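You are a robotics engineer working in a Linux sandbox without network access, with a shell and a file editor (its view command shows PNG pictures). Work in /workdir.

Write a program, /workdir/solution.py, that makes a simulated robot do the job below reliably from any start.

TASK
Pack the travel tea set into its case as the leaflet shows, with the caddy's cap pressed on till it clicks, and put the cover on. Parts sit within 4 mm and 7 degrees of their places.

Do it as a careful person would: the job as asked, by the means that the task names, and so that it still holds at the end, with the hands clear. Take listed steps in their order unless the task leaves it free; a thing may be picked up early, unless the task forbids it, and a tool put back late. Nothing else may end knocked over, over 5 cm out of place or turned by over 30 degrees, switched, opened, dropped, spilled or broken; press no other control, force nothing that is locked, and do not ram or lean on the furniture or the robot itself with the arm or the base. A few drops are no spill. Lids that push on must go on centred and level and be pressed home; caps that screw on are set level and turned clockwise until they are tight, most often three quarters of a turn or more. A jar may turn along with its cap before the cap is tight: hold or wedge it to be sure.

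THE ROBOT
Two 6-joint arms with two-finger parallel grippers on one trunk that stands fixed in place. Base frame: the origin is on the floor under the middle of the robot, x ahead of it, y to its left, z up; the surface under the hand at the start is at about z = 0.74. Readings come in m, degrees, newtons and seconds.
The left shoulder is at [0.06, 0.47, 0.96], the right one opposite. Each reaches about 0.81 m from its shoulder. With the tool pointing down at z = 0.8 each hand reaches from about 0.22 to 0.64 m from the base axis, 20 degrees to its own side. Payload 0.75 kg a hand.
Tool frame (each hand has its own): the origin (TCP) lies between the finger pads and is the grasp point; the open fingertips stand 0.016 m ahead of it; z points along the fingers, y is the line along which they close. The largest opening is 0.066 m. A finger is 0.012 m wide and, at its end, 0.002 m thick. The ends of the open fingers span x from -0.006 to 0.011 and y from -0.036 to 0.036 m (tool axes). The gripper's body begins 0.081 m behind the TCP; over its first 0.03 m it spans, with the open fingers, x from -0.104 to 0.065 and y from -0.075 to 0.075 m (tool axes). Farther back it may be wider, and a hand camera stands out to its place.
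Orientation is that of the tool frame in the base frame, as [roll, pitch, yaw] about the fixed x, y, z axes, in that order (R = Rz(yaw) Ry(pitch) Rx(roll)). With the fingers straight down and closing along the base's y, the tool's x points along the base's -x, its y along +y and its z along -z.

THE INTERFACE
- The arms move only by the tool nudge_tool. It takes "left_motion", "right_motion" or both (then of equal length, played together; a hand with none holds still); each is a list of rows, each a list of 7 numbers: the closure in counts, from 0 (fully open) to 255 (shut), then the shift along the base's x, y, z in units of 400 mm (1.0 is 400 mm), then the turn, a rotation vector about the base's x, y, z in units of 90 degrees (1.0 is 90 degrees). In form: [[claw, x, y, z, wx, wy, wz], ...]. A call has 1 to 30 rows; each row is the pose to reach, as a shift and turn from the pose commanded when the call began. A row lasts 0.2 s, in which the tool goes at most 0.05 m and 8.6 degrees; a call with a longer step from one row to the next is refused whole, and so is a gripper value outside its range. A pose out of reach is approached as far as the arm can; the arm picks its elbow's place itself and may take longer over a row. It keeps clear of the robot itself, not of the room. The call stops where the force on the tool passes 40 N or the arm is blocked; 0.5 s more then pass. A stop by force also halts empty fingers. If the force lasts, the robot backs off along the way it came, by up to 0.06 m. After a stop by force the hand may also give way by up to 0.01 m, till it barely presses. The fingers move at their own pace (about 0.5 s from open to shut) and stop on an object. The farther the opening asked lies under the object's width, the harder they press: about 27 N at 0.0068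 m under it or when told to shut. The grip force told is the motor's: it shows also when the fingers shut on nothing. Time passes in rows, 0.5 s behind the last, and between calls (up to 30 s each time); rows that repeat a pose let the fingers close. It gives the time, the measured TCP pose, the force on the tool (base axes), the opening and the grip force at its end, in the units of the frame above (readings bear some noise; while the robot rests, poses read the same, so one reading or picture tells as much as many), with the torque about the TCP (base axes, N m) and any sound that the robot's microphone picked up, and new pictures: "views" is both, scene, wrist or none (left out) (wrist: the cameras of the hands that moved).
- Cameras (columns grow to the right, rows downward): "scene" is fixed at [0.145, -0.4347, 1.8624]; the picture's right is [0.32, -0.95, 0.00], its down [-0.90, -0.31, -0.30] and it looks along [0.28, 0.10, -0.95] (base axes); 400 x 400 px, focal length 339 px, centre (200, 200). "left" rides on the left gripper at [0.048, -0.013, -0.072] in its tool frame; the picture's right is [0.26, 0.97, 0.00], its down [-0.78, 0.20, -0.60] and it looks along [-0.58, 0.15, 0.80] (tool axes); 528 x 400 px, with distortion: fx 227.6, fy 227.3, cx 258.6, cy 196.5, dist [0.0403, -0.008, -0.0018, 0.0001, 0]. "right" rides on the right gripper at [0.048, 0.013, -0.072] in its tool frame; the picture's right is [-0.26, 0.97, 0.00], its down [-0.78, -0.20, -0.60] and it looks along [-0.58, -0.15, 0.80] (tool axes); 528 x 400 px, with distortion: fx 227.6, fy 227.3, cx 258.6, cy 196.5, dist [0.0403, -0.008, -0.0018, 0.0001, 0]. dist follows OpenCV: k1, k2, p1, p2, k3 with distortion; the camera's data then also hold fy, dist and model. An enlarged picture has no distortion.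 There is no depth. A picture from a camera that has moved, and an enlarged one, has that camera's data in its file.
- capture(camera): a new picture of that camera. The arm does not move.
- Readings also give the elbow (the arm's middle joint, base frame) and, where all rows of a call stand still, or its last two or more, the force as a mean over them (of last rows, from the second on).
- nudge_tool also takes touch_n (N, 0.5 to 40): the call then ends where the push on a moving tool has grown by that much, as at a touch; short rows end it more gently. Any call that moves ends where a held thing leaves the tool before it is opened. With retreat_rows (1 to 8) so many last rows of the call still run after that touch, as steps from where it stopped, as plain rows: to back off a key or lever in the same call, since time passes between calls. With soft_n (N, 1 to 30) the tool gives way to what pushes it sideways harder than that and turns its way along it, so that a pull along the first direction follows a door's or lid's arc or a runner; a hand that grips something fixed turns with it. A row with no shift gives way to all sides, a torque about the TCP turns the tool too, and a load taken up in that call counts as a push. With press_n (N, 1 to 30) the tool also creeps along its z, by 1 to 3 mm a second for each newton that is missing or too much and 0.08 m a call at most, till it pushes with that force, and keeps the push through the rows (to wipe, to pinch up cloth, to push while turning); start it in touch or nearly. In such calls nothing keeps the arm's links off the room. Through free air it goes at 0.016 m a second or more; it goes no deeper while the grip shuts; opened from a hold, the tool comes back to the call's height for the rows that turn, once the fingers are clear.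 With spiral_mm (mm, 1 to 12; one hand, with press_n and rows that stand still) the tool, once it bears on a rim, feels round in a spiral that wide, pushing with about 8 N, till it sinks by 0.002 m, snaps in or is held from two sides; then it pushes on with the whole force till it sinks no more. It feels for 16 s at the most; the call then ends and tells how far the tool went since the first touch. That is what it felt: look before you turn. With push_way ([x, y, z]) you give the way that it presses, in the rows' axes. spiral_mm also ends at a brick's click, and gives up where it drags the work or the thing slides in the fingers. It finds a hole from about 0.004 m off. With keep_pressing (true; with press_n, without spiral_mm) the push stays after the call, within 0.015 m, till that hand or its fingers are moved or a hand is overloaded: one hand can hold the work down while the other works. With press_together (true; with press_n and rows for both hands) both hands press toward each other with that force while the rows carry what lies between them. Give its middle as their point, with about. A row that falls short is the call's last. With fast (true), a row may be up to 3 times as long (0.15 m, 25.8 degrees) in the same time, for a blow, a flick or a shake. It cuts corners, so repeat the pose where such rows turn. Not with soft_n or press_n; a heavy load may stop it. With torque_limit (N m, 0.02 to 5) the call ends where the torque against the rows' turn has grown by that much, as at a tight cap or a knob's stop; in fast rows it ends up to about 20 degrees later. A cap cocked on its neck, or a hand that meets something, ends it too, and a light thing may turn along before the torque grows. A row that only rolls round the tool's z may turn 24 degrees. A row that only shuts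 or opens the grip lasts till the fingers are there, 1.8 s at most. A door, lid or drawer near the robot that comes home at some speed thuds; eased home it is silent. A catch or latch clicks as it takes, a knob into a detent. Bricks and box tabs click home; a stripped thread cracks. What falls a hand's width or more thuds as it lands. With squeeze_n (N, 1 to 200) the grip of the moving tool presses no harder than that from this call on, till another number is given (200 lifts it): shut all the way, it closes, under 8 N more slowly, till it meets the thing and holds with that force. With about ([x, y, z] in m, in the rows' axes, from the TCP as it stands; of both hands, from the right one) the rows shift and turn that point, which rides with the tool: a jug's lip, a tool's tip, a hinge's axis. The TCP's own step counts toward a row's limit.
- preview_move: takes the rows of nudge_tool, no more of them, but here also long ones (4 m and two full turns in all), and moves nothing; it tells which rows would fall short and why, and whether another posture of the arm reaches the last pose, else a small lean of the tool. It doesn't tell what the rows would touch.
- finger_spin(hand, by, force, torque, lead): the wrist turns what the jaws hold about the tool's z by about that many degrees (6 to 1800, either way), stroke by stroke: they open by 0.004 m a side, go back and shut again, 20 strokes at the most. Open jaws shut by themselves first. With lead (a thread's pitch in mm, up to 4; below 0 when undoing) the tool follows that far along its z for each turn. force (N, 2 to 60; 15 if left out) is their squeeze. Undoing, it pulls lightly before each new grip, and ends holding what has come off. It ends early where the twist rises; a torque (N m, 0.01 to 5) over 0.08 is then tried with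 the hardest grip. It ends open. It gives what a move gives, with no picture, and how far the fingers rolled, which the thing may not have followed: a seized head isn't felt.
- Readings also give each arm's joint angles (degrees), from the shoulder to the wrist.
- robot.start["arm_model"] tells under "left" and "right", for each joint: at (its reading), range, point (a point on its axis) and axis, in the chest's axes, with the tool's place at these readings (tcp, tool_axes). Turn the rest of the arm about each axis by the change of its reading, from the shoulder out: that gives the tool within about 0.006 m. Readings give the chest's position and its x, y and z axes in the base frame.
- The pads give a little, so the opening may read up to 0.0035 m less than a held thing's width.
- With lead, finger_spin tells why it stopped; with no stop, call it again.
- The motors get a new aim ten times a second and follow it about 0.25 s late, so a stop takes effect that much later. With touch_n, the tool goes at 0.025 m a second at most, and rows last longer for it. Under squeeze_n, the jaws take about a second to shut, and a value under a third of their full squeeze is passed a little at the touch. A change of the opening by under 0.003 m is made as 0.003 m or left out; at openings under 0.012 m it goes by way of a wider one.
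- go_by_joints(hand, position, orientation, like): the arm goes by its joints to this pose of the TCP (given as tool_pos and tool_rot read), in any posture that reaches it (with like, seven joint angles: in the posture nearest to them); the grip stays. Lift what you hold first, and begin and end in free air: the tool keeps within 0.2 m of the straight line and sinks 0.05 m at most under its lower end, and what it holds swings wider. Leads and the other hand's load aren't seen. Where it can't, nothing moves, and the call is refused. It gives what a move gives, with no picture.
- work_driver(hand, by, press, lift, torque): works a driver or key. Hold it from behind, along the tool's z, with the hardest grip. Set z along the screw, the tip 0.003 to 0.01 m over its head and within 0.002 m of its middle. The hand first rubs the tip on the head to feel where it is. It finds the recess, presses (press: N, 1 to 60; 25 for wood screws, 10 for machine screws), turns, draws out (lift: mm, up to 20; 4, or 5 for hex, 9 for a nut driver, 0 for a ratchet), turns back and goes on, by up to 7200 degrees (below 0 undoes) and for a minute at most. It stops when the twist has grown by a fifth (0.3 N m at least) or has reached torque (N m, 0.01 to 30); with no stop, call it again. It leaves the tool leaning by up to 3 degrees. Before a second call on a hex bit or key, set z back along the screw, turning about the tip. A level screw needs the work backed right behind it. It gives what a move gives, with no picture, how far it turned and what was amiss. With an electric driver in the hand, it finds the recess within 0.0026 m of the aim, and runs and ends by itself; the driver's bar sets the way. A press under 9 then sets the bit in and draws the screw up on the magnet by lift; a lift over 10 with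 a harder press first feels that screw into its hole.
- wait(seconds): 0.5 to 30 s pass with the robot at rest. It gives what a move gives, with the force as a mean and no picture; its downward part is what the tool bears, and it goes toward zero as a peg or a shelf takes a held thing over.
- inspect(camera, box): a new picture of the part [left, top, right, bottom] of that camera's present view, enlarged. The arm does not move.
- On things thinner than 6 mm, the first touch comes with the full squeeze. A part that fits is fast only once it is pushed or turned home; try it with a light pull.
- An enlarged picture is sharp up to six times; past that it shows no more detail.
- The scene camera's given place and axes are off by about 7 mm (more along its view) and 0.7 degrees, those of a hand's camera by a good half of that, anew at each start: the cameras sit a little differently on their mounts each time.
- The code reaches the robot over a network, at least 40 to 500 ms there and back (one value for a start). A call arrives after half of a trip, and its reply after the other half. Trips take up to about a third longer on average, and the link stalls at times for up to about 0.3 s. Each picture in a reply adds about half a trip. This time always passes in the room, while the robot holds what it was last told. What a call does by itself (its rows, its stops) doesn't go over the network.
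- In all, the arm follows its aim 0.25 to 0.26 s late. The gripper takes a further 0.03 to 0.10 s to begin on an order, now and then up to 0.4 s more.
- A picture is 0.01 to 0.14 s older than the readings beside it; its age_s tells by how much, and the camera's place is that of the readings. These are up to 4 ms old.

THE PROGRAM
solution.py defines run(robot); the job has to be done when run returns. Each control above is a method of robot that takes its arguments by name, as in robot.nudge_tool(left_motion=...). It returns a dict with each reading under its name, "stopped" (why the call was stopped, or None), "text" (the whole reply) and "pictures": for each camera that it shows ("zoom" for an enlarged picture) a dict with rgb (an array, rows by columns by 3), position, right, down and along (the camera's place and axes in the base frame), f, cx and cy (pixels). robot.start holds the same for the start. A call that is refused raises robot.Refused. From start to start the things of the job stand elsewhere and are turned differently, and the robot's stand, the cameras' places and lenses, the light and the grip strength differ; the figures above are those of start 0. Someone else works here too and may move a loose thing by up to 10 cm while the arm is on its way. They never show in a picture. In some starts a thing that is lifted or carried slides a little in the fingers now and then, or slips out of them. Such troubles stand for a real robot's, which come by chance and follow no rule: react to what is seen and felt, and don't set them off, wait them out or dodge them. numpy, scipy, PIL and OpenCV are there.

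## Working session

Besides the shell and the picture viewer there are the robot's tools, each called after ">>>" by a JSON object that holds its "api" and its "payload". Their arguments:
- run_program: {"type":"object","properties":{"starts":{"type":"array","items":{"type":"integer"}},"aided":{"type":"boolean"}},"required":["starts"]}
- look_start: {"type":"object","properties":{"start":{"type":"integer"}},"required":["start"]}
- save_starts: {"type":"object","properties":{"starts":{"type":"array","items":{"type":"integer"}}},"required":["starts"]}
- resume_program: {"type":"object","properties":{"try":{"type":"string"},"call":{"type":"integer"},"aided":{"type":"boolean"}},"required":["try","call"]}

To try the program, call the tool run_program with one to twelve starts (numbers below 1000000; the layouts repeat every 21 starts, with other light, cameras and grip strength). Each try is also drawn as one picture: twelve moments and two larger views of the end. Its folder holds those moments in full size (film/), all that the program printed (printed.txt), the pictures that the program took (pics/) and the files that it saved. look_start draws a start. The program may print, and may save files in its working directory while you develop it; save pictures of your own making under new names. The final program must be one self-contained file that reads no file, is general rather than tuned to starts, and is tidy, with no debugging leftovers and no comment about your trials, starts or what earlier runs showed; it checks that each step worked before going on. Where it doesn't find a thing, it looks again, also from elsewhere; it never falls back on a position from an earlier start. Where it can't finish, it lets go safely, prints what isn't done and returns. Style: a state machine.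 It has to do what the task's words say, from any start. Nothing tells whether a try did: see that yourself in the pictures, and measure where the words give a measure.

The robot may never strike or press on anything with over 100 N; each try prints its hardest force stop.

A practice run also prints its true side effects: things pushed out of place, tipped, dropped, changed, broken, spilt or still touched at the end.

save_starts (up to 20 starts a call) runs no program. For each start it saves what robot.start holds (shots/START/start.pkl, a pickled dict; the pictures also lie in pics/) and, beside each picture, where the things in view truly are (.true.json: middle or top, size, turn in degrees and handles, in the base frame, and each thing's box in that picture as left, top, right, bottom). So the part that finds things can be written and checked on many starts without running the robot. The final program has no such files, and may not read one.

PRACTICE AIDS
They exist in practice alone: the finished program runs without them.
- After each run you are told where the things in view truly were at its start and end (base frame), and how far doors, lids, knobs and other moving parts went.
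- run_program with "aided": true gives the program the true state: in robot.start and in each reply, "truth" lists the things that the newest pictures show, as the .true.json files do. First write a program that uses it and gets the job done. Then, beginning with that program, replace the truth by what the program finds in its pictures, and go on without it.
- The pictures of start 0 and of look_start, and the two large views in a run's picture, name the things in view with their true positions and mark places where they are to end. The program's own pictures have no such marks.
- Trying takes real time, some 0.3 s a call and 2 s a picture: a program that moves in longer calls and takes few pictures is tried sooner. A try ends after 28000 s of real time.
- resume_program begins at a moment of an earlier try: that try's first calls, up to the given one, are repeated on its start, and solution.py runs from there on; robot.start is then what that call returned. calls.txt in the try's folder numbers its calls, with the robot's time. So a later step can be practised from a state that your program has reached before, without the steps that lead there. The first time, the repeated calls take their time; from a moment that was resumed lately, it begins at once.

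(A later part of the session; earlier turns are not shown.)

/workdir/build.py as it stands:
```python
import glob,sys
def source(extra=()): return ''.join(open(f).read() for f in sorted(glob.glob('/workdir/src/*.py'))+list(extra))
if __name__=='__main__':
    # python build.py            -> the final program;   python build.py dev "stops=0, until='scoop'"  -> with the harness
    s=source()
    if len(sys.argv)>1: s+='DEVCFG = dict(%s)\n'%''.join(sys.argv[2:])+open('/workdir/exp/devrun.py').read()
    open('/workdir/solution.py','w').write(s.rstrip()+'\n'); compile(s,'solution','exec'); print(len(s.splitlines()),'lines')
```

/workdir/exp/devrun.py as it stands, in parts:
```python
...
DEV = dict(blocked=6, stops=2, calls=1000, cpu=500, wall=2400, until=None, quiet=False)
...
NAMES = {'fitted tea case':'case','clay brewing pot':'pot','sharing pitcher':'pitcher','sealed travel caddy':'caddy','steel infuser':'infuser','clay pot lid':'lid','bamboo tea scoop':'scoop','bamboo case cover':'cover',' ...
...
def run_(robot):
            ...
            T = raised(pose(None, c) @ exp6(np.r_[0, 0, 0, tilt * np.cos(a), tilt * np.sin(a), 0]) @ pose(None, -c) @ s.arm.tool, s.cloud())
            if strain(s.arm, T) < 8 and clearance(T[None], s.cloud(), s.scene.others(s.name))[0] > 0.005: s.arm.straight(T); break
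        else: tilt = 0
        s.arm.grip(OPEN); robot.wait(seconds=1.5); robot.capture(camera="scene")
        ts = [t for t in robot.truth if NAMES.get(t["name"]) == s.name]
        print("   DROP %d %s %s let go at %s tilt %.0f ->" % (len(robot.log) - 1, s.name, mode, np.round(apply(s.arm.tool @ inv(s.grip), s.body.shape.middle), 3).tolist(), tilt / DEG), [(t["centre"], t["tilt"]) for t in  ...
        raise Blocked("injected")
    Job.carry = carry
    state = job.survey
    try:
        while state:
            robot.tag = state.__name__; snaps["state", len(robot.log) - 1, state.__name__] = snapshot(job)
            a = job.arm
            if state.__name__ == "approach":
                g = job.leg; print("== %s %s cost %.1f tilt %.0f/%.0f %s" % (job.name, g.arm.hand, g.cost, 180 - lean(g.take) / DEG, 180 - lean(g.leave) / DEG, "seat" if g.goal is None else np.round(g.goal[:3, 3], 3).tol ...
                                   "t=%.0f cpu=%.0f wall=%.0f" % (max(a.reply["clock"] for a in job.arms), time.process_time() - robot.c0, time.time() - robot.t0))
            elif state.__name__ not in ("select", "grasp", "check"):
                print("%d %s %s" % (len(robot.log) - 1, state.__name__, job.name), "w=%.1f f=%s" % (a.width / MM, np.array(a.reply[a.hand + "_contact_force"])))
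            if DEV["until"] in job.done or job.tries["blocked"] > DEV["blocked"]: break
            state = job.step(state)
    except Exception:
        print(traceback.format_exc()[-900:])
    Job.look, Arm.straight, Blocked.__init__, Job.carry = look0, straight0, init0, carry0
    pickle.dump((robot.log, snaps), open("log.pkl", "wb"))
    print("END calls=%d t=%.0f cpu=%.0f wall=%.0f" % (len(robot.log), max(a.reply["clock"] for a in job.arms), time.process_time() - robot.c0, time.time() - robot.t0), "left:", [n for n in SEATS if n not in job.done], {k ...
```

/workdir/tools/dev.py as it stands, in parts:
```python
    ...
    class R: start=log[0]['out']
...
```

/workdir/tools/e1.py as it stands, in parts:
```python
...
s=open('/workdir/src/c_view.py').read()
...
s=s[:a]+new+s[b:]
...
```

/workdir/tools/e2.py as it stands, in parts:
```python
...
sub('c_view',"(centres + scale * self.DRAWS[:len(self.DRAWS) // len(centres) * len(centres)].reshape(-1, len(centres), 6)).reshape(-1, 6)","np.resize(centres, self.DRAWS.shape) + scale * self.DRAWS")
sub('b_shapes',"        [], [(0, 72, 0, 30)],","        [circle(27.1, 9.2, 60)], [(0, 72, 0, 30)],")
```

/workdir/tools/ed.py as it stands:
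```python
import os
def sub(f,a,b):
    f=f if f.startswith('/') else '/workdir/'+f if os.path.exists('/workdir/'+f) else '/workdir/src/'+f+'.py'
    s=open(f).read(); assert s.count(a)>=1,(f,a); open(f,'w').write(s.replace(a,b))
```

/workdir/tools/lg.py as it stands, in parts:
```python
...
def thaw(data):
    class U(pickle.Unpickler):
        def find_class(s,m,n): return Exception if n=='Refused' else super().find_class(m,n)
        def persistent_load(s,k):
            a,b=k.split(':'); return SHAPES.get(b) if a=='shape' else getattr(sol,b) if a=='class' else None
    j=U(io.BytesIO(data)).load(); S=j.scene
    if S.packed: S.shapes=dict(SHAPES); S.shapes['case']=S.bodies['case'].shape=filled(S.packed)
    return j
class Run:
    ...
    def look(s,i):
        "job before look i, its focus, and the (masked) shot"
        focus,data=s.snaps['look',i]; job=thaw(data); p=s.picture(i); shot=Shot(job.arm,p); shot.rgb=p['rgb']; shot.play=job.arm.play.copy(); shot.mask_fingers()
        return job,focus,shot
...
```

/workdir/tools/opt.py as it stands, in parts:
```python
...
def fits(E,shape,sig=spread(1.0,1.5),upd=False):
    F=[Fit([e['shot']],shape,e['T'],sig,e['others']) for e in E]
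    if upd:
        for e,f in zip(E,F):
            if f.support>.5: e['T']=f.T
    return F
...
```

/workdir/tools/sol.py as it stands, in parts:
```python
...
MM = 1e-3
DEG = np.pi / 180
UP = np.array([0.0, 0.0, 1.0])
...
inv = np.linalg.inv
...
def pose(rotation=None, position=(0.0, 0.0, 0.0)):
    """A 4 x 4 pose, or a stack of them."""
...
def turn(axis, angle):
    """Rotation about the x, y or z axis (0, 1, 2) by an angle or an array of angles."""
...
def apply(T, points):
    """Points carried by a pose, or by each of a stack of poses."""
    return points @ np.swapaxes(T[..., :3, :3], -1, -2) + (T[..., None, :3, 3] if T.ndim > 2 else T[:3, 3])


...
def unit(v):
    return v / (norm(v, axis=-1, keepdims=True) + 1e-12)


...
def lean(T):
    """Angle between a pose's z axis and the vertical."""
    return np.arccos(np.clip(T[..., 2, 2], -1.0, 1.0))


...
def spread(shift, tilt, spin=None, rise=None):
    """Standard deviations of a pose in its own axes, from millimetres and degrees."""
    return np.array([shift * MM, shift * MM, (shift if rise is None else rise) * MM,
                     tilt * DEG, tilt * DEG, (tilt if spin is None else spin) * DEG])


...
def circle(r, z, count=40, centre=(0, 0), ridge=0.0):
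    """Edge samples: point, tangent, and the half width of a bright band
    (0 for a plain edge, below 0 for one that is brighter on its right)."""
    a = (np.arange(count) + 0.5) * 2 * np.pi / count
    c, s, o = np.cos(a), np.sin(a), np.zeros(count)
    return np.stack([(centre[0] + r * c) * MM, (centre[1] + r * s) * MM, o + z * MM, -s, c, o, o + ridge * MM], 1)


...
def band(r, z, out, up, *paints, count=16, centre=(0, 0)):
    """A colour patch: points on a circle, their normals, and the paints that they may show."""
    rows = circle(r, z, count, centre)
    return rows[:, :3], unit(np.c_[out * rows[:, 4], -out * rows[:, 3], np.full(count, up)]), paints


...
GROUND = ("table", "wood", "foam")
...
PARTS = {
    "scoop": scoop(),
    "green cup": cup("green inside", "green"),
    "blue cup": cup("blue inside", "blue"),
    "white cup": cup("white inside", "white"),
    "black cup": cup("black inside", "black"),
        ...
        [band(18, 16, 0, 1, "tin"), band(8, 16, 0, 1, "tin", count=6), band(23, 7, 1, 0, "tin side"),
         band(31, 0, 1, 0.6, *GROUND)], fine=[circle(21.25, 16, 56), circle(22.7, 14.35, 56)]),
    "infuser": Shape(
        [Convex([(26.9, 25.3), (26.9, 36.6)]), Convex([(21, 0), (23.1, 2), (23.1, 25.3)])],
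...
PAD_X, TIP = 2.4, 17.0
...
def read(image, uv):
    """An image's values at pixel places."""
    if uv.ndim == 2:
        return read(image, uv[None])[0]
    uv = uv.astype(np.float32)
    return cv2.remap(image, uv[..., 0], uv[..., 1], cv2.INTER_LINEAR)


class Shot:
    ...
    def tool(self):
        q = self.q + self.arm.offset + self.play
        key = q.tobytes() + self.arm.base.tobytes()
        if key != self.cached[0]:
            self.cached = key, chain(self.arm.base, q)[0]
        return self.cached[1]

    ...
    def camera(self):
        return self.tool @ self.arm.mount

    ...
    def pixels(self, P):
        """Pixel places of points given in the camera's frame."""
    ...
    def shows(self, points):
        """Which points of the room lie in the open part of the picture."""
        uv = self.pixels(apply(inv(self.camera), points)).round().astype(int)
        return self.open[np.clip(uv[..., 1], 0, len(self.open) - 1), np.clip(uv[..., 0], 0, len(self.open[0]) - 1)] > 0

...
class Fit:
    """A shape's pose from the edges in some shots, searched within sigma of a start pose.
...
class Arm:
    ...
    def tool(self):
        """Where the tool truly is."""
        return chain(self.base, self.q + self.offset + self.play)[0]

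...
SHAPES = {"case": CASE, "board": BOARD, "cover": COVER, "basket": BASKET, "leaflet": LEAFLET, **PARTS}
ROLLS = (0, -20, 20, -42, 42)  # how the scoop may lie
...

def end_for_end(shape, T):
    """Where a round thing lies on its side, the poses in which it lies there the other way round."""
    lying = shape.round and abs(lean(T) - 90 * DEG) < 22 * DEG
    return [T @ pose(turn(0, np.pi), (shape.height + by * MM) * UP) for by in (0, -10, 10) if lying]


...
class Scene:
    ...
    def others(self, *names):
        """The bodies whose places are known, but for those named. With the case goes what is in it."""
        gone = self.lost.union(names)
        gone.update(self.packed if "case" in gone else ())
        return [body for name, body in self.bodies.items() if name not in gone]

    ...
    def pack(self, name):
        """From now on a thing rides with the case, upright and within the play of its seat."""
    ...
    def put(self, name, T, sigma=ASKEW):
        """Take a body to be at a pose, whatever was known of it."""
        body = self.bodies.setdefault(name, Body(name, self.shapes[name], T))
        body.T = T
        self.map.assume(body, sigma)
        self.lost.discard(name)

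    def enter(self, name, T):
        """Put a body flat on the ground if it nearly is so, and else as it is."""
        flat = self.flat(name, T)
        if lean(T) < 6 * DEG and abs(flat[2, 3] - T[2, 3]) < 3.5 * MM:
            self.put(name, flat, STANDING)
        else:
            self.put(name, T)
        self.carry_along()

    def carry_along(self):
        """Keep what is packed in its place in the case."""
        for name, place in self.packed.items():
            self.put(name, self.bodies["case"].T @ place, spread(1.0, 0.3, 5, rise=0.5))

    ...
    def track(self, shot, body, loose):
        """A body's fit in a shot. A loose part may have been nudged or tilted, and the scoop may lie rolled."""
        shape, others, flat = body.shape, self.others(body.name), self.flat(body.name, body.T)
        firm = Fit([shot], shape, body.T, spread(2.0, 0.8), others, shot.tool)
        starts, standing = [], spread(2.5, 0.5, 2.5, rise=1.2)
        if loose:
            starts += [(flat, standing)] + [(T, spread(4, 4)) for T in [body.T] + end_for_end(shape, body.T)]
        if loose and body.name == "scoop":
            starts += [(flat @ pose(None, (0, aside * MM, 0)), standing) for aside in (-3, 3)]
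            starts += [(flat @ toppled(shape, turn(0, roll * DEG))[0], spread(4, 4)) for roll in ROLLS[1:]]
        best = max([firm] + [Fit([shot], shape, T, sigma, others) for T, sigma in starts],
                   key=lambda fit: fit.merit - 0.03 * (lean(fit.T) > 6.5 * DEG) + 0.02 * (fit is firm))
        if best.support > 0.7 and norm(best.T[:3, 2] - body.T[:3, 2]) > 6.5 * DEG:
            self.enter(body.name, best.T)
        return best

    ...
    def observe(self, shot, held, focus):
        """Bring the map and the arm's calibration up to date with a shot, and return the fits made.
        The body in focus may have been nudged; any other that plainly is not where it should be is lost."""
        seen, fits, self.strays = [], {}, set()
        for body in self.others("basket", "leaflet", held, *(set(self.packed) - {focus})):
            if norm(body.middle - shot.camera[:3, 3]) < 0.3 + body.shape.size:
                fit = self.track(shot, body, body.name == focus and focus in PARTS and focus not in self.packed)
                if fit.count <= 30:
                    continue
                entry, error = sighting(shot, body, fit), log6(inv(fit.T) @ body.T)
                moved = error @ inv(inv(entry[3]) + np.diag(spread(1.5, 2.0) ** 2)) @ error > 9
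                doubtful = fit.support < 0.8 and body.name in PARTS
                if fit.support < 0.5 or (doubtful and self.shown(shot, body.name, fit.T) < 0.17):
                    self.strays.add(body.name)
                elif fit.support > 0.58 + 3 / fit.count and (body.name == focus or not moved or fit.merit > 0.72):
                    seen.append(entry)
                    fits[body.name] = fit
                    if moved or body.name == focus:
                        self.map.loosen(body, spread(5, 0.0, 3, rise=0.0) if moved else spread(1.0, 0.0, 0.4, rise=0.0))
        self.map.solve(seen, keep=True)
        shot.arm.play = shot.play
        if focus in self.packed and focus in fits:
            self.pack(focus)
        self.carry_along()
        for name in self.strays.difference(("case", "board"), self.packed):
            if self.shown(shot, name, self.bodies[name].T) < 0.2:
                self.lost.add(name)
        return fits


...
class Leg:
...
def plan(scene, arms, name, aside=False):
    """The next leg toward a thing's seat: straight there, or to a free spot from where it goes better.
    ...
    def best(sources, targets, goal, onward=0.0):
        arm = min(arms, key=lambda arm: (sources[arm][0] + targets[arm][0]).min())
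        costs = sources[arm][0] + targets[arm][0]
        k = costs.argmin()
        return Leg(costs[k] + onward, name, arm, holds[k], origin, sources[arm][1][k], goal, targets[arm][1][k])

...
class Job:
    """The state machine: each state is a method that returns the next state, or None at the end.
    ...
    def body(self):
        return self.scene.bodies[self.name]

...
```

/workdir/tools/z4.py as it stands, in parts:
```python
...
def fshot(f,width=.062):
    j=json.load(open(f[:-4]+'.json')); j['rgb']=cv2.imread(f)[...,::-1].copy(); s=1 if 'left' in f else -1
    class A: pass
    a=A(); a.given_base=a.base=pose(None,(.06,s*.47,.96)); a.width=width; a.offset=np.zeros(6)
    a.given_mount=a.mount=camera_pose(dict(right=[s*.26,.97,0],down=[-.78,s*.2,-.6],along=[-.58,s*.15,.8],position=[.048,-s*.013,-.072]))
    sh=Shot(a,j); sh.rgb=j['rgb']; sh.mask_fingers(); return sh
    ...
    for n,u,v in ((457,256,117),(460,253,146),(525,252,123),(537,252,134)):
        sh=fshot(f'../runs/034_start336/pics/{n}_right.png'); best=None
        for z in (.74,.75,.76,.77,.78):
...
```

View /workdir/out/m1.png

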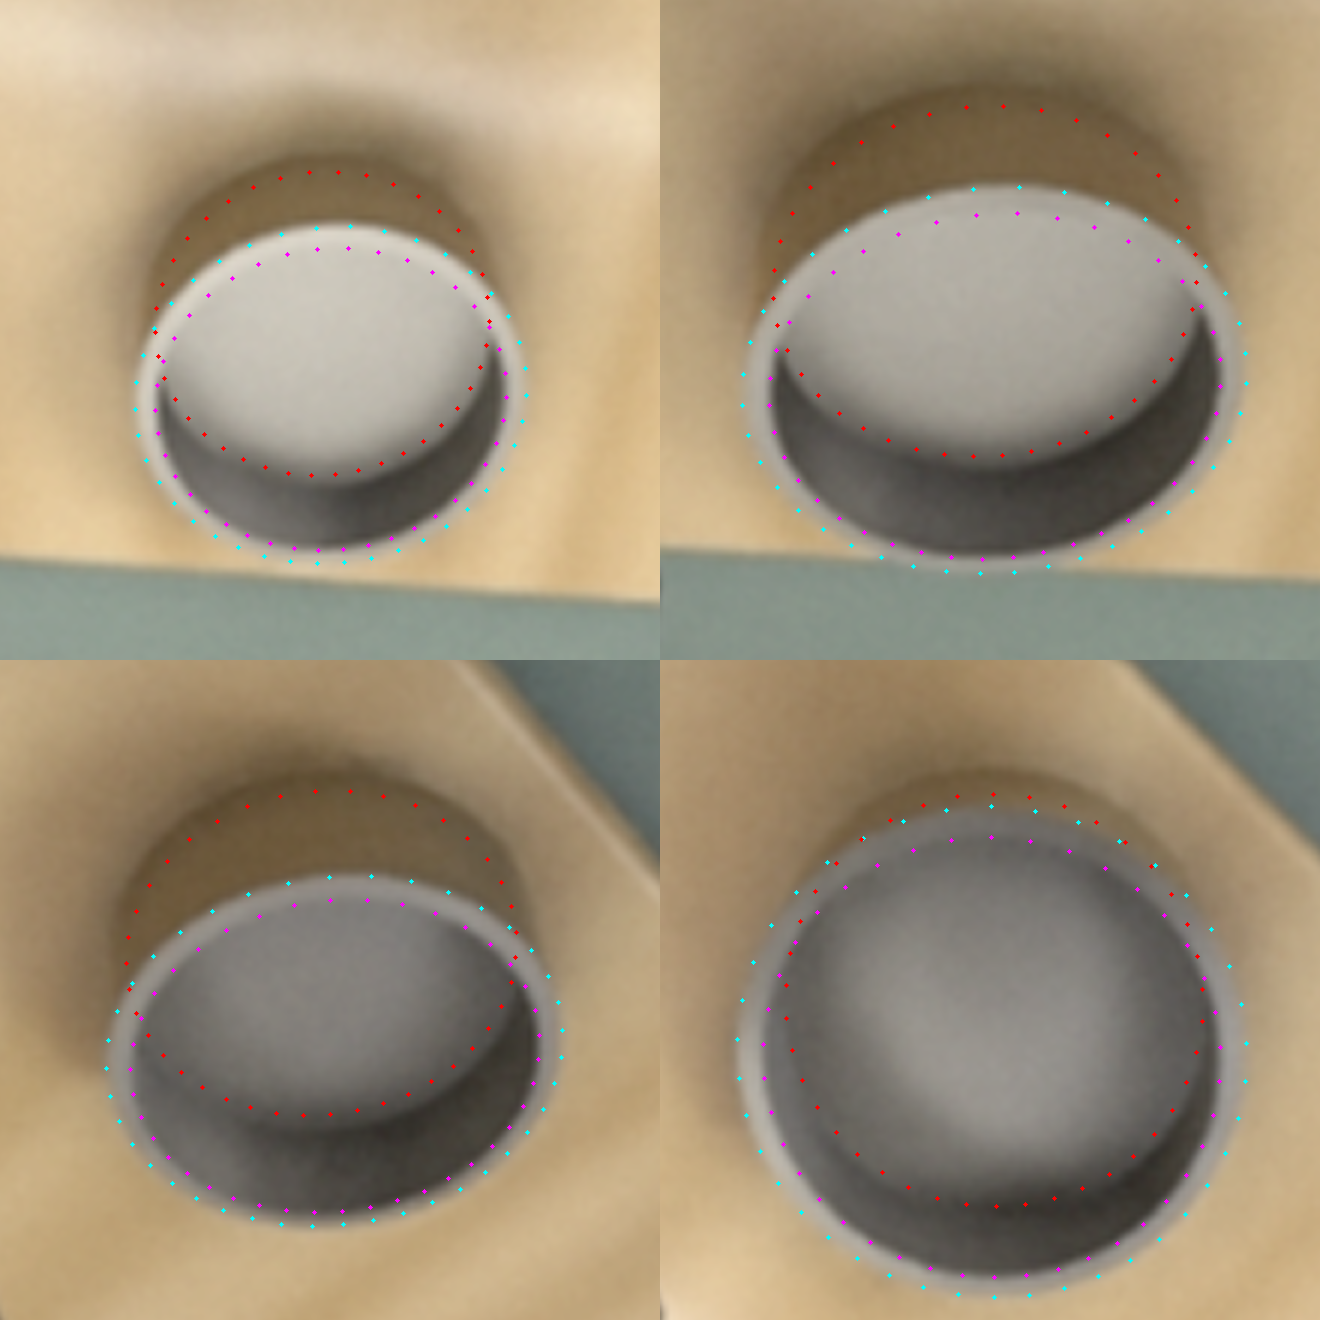

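```bash
cd /workdir/tools; cat > z5.py <<'EOF'
from lg import *
from z4 import fshot,at
cap=PARTS['cap']
def shade(shot,T):
    if apply(inv(T),shot.camera[:3,3])[2]>8*MM: T=T@pose(turn(0,np.pi),15.7*MM*UP)
    eye=apply(inv(T),shot.camera[:3,3]); a=np.arctan2(eye[1],eye[0])+np.pi+np.linspace(-1,1,15)*50*DEG
    def val(r,z):
        P=apply(T,np.c_[r*np.cos(a),r*np.sin(a),z+0*a]*MM); ok=shot.shows(P)
        return np.where(ok,read(shot.colour,shot.pixels(apply(inv(shot.camera),P)))[:,0],np.nan)
    w,m,r=val(20.4,7),val(3,0),val(21.4,-.3)
    return np.nanmedian(m-w),np.nanmedian(r-w),np.isfinite(w).sum(),np.arccos(abs(unit(eye)[2]))/DEG
if __name__=='__main__':
  if sys.argv[1]=='inv':
    fs=sorted(glob.glob('../runs/034_start336/pics/*t.png'),key=lambda f:int(os.path.basename(f).split('_')[0]))
    for f in [f for f in fs if 456<int(os.path.basename(f).split('_')[0])<800]:
        sh=fshot(f); best=None
        for by in (0,.03,.055,.075):
            c=apply(sh.tool,np.array([PAD_X*MM,0,.011+by])); T=pose(None,c-.01*UP)
            ft=Fit([sh],cap,T,spread(5,3)); ft=Fit([sh],cap,ft.T,spread(2,2))
            if best is None or ft.merit>best[0].merit: best=ft,by
        if best[0].support>.6: print(os.path.basename(f),best[1],'%.2f'%best[0].support,np.array(shade(sh,best[0].T)))
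  else:
    out=[]
    for d in sorted(glob.glob('../runs/02[3-9]*/log.pkl')+glob.glob('../runs/030*/log.pkl')):
        d=d.split('/')[2]; R=Run(d)
        for k in R.snaps:
            if k[0]!='look' or k[1] not in R.files: continue
            focus,data=R.snaps[k]
            if focus not in('cap','case',None): continue
            try: j=thaw(data)
            except Exception: break
            held=j.name=='cap' and j.grip is not None
            if not(held or focus=='cap'): continue
            j,focus,shot=R.look(k[1]); b=j.scene.bodies['cap']
            T=shot.tool@inv(j.grip) if held else b.T
            f=Fit([shot],cap,T,spread(3,2),j.scene.others('cap'))
            if f.support>.6: out.append((d,k[1],held,f.support,lean(f.T)/DEG,*shade(shot,f.T)))
    pickle.dump(out,open('../out/capshade.pkl','wb'))
    for held in (0,1):
        v=np.array([o[3:] for o in out if o[2]==held]); print(held,len(v)); print(np.nanpercentile(v,[0,1,5,50,95,99,100],axis=0))
    for o in sorted(out,key=lambda o:-np.nan_to_num(o[5]))[:14]: print(o[:3],np.array(o[3:]))
EOF
(python z5.py inv 2>/dev/null > ../out/z5a.txt &) ; timeout 560 python z5.py up 2>/dev/null; awk '{printf "%s %s %s %s %s %s | ", $1,$2,$3,$4,$5,$6} NR%3==0{print ""}' ../out/z5a.txt | sed 's/_right.png//g'
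```

```text
0 247
[[ 0.64  0.03 -0.63 -0.29 15.   16.07]
 [ 0.67  0.09 -0.16 -0.22 15.   16.33]
 [ 0.73  0.31 -0.13 -0.19 15.   17.14]
 [ 0.89  0.84 -0.04 -0.1  15.   23.83]
 [ 0.99  2.44  0.06  0.08 15.   44.6 ]
 [ 1.   39.92  0.27  0.24 15.   68.55]
 [ 1.   73.96  0.38  0.38 15.   89.81]]
1 345
[[ 0.75  0.02 -0.22 -0.41 14.   26.22]
 [ 0.77  0.04 -0.18 -0.37 14.44 27.5 ]
 [ 0.82  0.11 -0.12 -0.27 15.   29.38]
 [ 0.88  0.45  0.01 -0.12 15.   33.44]
 [ 0.93  1.39  0.12  0.18 15.   55.81]
 [ 0.94  3.27  0.14  0.24 15.   67.16]
 [ 0.94  7.83  0.16  0.29 15.   70.27]]
('024_start1', 635, False) [ 0.73 66.88  0.38  0.38 15.   89.37]
('024_start1', 633, False) [ 0.78 73.96  0.36  0.29 15.   89.81]
('024_start1', 616, False) [ 0.64 25.36  0.3  -0.09 15.   55.44]
('024_start1', 703, False) [ 0.66 42.1   0.24 -0.05 15.   70.16]
('024_start1', 605, False) [ 0.66 37.35  0.21 -0.11 15.   66.65]
('023_start17', 482, True) [ 0.87  0.04  0.16 -0.12 15.   32.97]
('028_start211', 519, True) [ 0.92  0.47  0.16 -0.1  15.   33.25]
('023_start17', 480, True) [ 0.91  0.09  0.15 -0.12 15.   33.05]
('023_start17', 478, True) [ 0.89  0.56  0.15 -0.11 15.   32.7 ]
('023_start17', 487, True) [ 0.88  0.8   0.14 -0.12 15.   32.17]
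('023_start8', 468, True) [ 0.87  0.2   0.14 -0.11 15.   29.72]
('024_start1', 511, True) [ 0.92  0.8   0.13 -0.11 15.   31.19]
('025_start61', 515, True) [ 0.86  0.46  0.13 -0.14 15.   32.32]
('025_start1', 402, True) [ 0.93  0.76  0.13 -0.11 15.   31.04]
457 0.075 0.86 [ 1.08 0.86 | 460 0.03 0.79 [ 0.81 0.77 | 465 0 0.82 [ 0.22 0.75 | 
468 0 0.83 [ 0.06 1.21 | 470 0 0.82 [ 0.05 1.21 | 472 0 0.83 [ 0.1 1.2 | 
483 0 0.80 [ 0.04 1.13 | 485 0 0.80 [ 0.04 1.15 | 487 0 0.81 [ 0.02 1.17 | 
489 0 0.77 [ 0.04 1.14 | 498 0 0.80 [-0.03 1.15 15. | 500 0 0.82 [-0.08 1.15 15. | 
502 0 0.82 [-0.07 1.15 15. | 504 0 0.76 [-0.07 1.18 15. | 514 0 0.79 [-0.1 1.15 15. | 
517 0 0.82 [-0.23 0.49 15. | 519 0.03 0.76 [-0.19 1.14 15. | 525 0.055 0.84 [ 0.37 0.88 | 
530 0.055 0.83 [ 0.14 -0.08 | 531 0.055 0.91 [ 0.2 -0.08 | 535 0.075 0.86 [ 0.55 0.47 | 
537 0.03 0.86 [ 0.95 0.65 | 542 0 0.63 [ 0.64 0.71 | 545 0 0.74 [ 0.99 1.18 | 
547 0 0.75 [ 0.99 1.19 | 549 0 0.75 [ 0.99 1.18 | 560 0 0.79 [ 0.95 1.19 | 
562 0 0.75 [ 0.96 1.19 | 564 0 0.77 [ 0.93 1.21 | 566 0 0.76 [ 0.96 1.18 | 
574 0 0.79 [ 0.95 1.22 | 576 0 0.77 [ 0.94 1.23 | 578 0 0.79 [ 0.95 1.23 | 
580 0 0.78 [ 0.63 1.19 | 591 0 0.81 [ 0.9 1.22 | 594 0 0.81 [ 0.32 1.01 | 
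596 0 0.83 [ 0.38 0.99 | 602 0.055 0.93 [ 0.87 0.65 | 607 0.055 0.88 [ 0.26 0.1 | 
608 0.055 0.82 [ 0.38 0.11 | 612 0.075 0.93 [ 0.9 0.68 | 615 0.055 0.83 [ 1.04 0.73 | 
620 0 0.83 [ 0.49 1.05 | 624 0 0.73 [ 0.68 1.16 | 626 0 0.75 [ 0.93 1.19 | 
628 0 0.77 [ 0.71 1.15 | 637 0 0.78 [ 0.6 1.21 | 639 0 0.70 [-0.11 1.16 15. | 
641 0 0.68 [ 0.14 1.27 | 643 0 0.76 [ 0.64 1.15 | 652 0 0.77 [ 0.97 1.22 | 
654 0 0.79 [ 0.89 1.18 | 656 0 0.79 [ 0.93 1.21 | 658 0 0.77 [ 0.98 1.2 | 
666 0 0.77 [ 0.61 1.26 | 669 0 0.80 [ 0.74 0.89 | 671 0 0.75 [ 0.77 0.78 | 
678 0.075 0.90 [ 1.05 0.86 | 682 0.055 0.86 [ 0.37 0.1 | 683 0.055 0.85 [ 0.37 0.1 | 
687 0.075 0.86 [ 0.56 0.43 | 689 0.03 0.83 [ 0.93 0.64 | 696 0 0.66 [ 0.66 1.06 | 
699 0 0.77 [ 0.96 1.17 | 701 0 0.77 [ 0.97 1.19 | 703 0 0.78 [ 0.76 1.2 | 
713 0 0.74 [ 0.97 1.2 | 715 0 0.73 [ 0.99 1.2 | 717 0 0.75 [ 0.71 1.24 | 
719 0 0.74 [ 1. 1.21 | 728 0 0.76 [ 0.93 1.21 | 730 0 0.66 [-0.13 1.22 15. | 
732 0 0.78 [ 0.62 1.25 | 734 0 0.76 [ 1. 1.22 | 743 0 0.79 [ 0.67 1.28 | 
747 0 0.81 [ 0.46 1. | 749 0 0.74 [ 0.54 1.11 | 755 0.055 0.91 [ 1.03 0.74 | 
759 0.055 0.83 [ 0.26 0.1 | 760 0.055 0.84 [ 0.24 0.1 | 764 0.075 1.00 [ 0.85 0.65 | 
766 0.055 0.83 [ 0.95 0.67 | 772 0 0.68 [ 0.66 1.19 | 775 0 0.77 [ 0.67 1.2 | 
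777 0 0.76 [ 0.95 1.2 | 779 0 0.76 [ 0.73 1.16 | 788 0 0.76 [ 1.06 1.23 | 
790 0 0.77 [ 0.62 1.21 | 792 0 0.78 [ 0.64 1.22 | 794 0 0.77 [ 0.68 1.17 | 
```

```bash
cd /workdir/tools; cp -r ../src ../src_032_bak 2>/dev/null; python - <<'EOF'
from ed import sub
sub('b_shapes','''         band(31, 0, 1, 0.6, *GROUND)], fine=[circle(21.25, 16, 56), circle(22.7, 14.35, 56)]),''',
'''         band(31, 0, 1, 0.6, *GROUND)],
        fine=[circle(21.25, 16, 56), circle(22.7, 14.35, 56), circle(22.7, -0.3, 44)], sole="steel lit"),''')
sub('f_find','''def end_for_end(shape, T):
    """Where a round thing lies on its side, the poses in which it lies there the other way round."""
    lying = shape.round and abs(lean(T) - 90 * DEG) < 22 * DEG
    return [T @ pose(turn(0, np.pi), (shape.height + by * MM) * UP) for by in (0, -10, 10) if lying]
''','''def overturned(shape, T, by=0.0):
    """The pose in which a thing is in the same place, or a little along its axis, but the other way up."""
    return T @ pose(turn(0, np.pi), (shape.height + by) * UP)


def end_for_end(shape, T):
    """Where a round thing lies on its side, the poses in which it lies there the other way round."""
    lying = shape.round and abs(lean(T) - 90 * DEG) < 22 * DEG
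    return [overturned(shape, T, by * MM) for by in (0, -10, 10) if lying]


def other_way_up(shot, T):
    """Whether a shot shows the cap to be the other way up than at a pose. Its outline does not tell,
    but in its mouth the far wall is much darker than the rim and the floor."""
    from_below = apply(inv(T), shot.camera[:3, 3])[2] < 0
    T = T if from_below else overturned(SHAPES["cap"], T)
    eye = unit(apply(inv(T), shot.camera[:3, 3]))
    arc = turn(2, np.arctan2(-eye[1], -eye[0]) + np.linspace(-50, 50, 15) * DEG)
    points = apply(T, np.stack([arc @ [r, 0, z] for r, z in ((20.4, 7), (21.4, 0), (3, 0))]) * MM)
    wall, rim, floor = read(shot.colour, shot.pixels(apply(inv(shot.camera), points)))[..., 0]
    plain = eye[2] < -0.45 and shot.shows(points).mean() > 0.85
    return plain and from_below != (np.median((rim + floor) / 2 - wall) > 0.33)
''')
sub('f_find','''        """Put a body flat on the ground if it nearly is so, and else as it is."""
        flat = self.flat(name, T)
        if lean(T) < 6 * DEG and abs(flat[2, 3] - T[2, 3]) < 3.5 * MM:''',
'''        """Put a body flat on the ground, either way up, if it nearly is so, and else as it is."""
        flat = self.flat(name, T)
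        if name == "cap" and lean(T) > 90 * DEG:
            flat = overturned(SHAPES[name], self.flat(name, overturned(SHAPES[name], T)))
        if lean(inv(flat) @ T) < 6 * DEG and abs(flat[2, 3] - T[2, 3]) < 3.5 * MM:''')
sub('f_find','''for roll in ROLLS[1:]]
''','''for roll in ROLLS[1:]]
        if body.name == "cap":
            starts = [(T, sigma) for T, sigma in starts if lean(inv(body.T) @ T) < 130 * DEG]
''')
sub('f_find','''            self.pack(focus)
        self.carry_along()
''','''            self.pack(focus)
        elif focus == "cap" and focus in fits and other_way_up(shot, fits[focus].T):
            self.enter(focus, overturned(SHAPES[focus], self.bodies[focus].T))
        self.carry_along()
''')
sub('exp/devrun.py','''    state = job.survey
''','''    G = globals(); plan0, way0, select0 = G["plan"], G["other_way_up"], Job.select
    flip = dict(phase=0 if DEV.get("flip") else 2, mode=rng.choice(DEV.get("flip") or [0]))
    def way(shot, T):
        r = way0(shot, T); print("   WAY", r, "lean %.0f" % (lean(T) / DEG), "phase", flip["phase"])
        return r and flip["phase"] != 1
    def select(s):
        b = s.scene.bodies.get("cap")
        if flip["phase"] == 0 and "caddy" in s.done and b is not None and "cap" not in s.scene.lost:
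            flip["phase"] = 1; s.scene.enter("cap", overturned(b.shape, b.T)); print("   FLIP begins", flip["mode"])
        elif flip["phase"] == 1 and (lean(b.T) < (10 if flip["mode"] == "over" else 110) * DEG or s.tries["cap"] > 6):
            flip["phase"] = 2; s.scene.put("cap", s.scene.flat("cap", b.T)); s.scene.lost.add("cap"); s.tries["cap"] = 1; robot.capture(camera="scene")
            print("   FLIPPED", len(robot.log) - 1, [(t["centre"], t["tilt"]) for t in robot.truth if NAMES.get(t["name"]) == "cap"])
        return select0(s)
    G["plan"] = lambda scene, arms, name, aside=False: plan0(scene, arms, name, aside or name == "cap" and flip["phase"] == 1)
    G["other_way_up"], Job.select = way, select
    state = job.survey
''')
sub('exp/devrun.py','''    pickle.dump((robot.log''','''    G["plan"], G["other_way_up"], Job.select = plan0, way0, select0
    pickle.dump((robot.log''')
EOF
cat > z6.py <<'EOF'
from lg import *
R=Run('028_start211'); k=[k for k in R.snaps if k[0]=='state' and k[2]=='select']
j=next(j for j in (thaw(R.snaps[x]) for x in k) if 'caddy' in j.done and len(j.done)==8); S=j.scene; cap=PARTS['cap']
def show(l): return None if l is None else '%.1f %s tilt %.0f/%.0f goal %s'%(l.cost,l.arm.hand,180-lean(l.take)/DEG,180-lean(l.leave)/DEG,'seat' if l.goal is None else (l.goal[:3,3].round(2),round(lean(l.goal)/DEG)))
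for x,y in ((.5,.17),(.58,.05),(.35,.0),(.65,.2),(.33,.3),(.4,-.45)):
    S.enter('cap',overturned(cap,S.flat('cap',pose(None,(x,y,.75)))))
    for n in range(4):
        t=time.time(); l=plan(S,j.arms,'cap'); print((x,y),n,show(l),'%.0fs'%(time.time()-t))
        if l is None or l.goal is None: break
        S.enter('cap',l.goal)
EOF
python z6.py
```

```text
(0.5, 0.17) 0 21.2 left tilt 38/52 goal (array([0.35, 0.08, 0.77]), 90) 26s
(0.5, 0.17) 1 11.5 right tilt 35/55 goal seat 24s
(0.58, 0.05) 0 22.9 left tilt 38/52 goal (array([0.35, 0.08, 0.77]), 90) 24s
(0.58, 0.05) 1 11.5 right tilt 35/55 goal seat 19s
(0.35, 0.0) 0 22.3 left tilt 38/52 goal (array([0.35, 0.11, 0.77]), 90) 23s
(0.35, 0.0) 1 10.0 right tilt 50/40 goal seat 19s
(0.65, 0.2) 0 22.9 left tilt 38/52 goal (array([0.35, 0.08, 0.77]), 90) 24s
(0.65, 0.2) 1 11.5 right tilt 35/55 goal seat 16s
(0.33, 0.3) 0 20.8 left tilt 38/52 goal (array([0.35, 0.08, 0.77]), 90) 23s
(0.33, 0.3) 1 11.5 right tilt 35/55 goal seat 17s
(0.4, -0.45) 0 None 23s
```

```bash
cd /workdir; python build.py dev 'steps=[["caddy"],["cap"]], flip=["over","over","lying"], cpu=1200, wall=3000, blocked=8, stops=3'
```

```text
2158 lines
```

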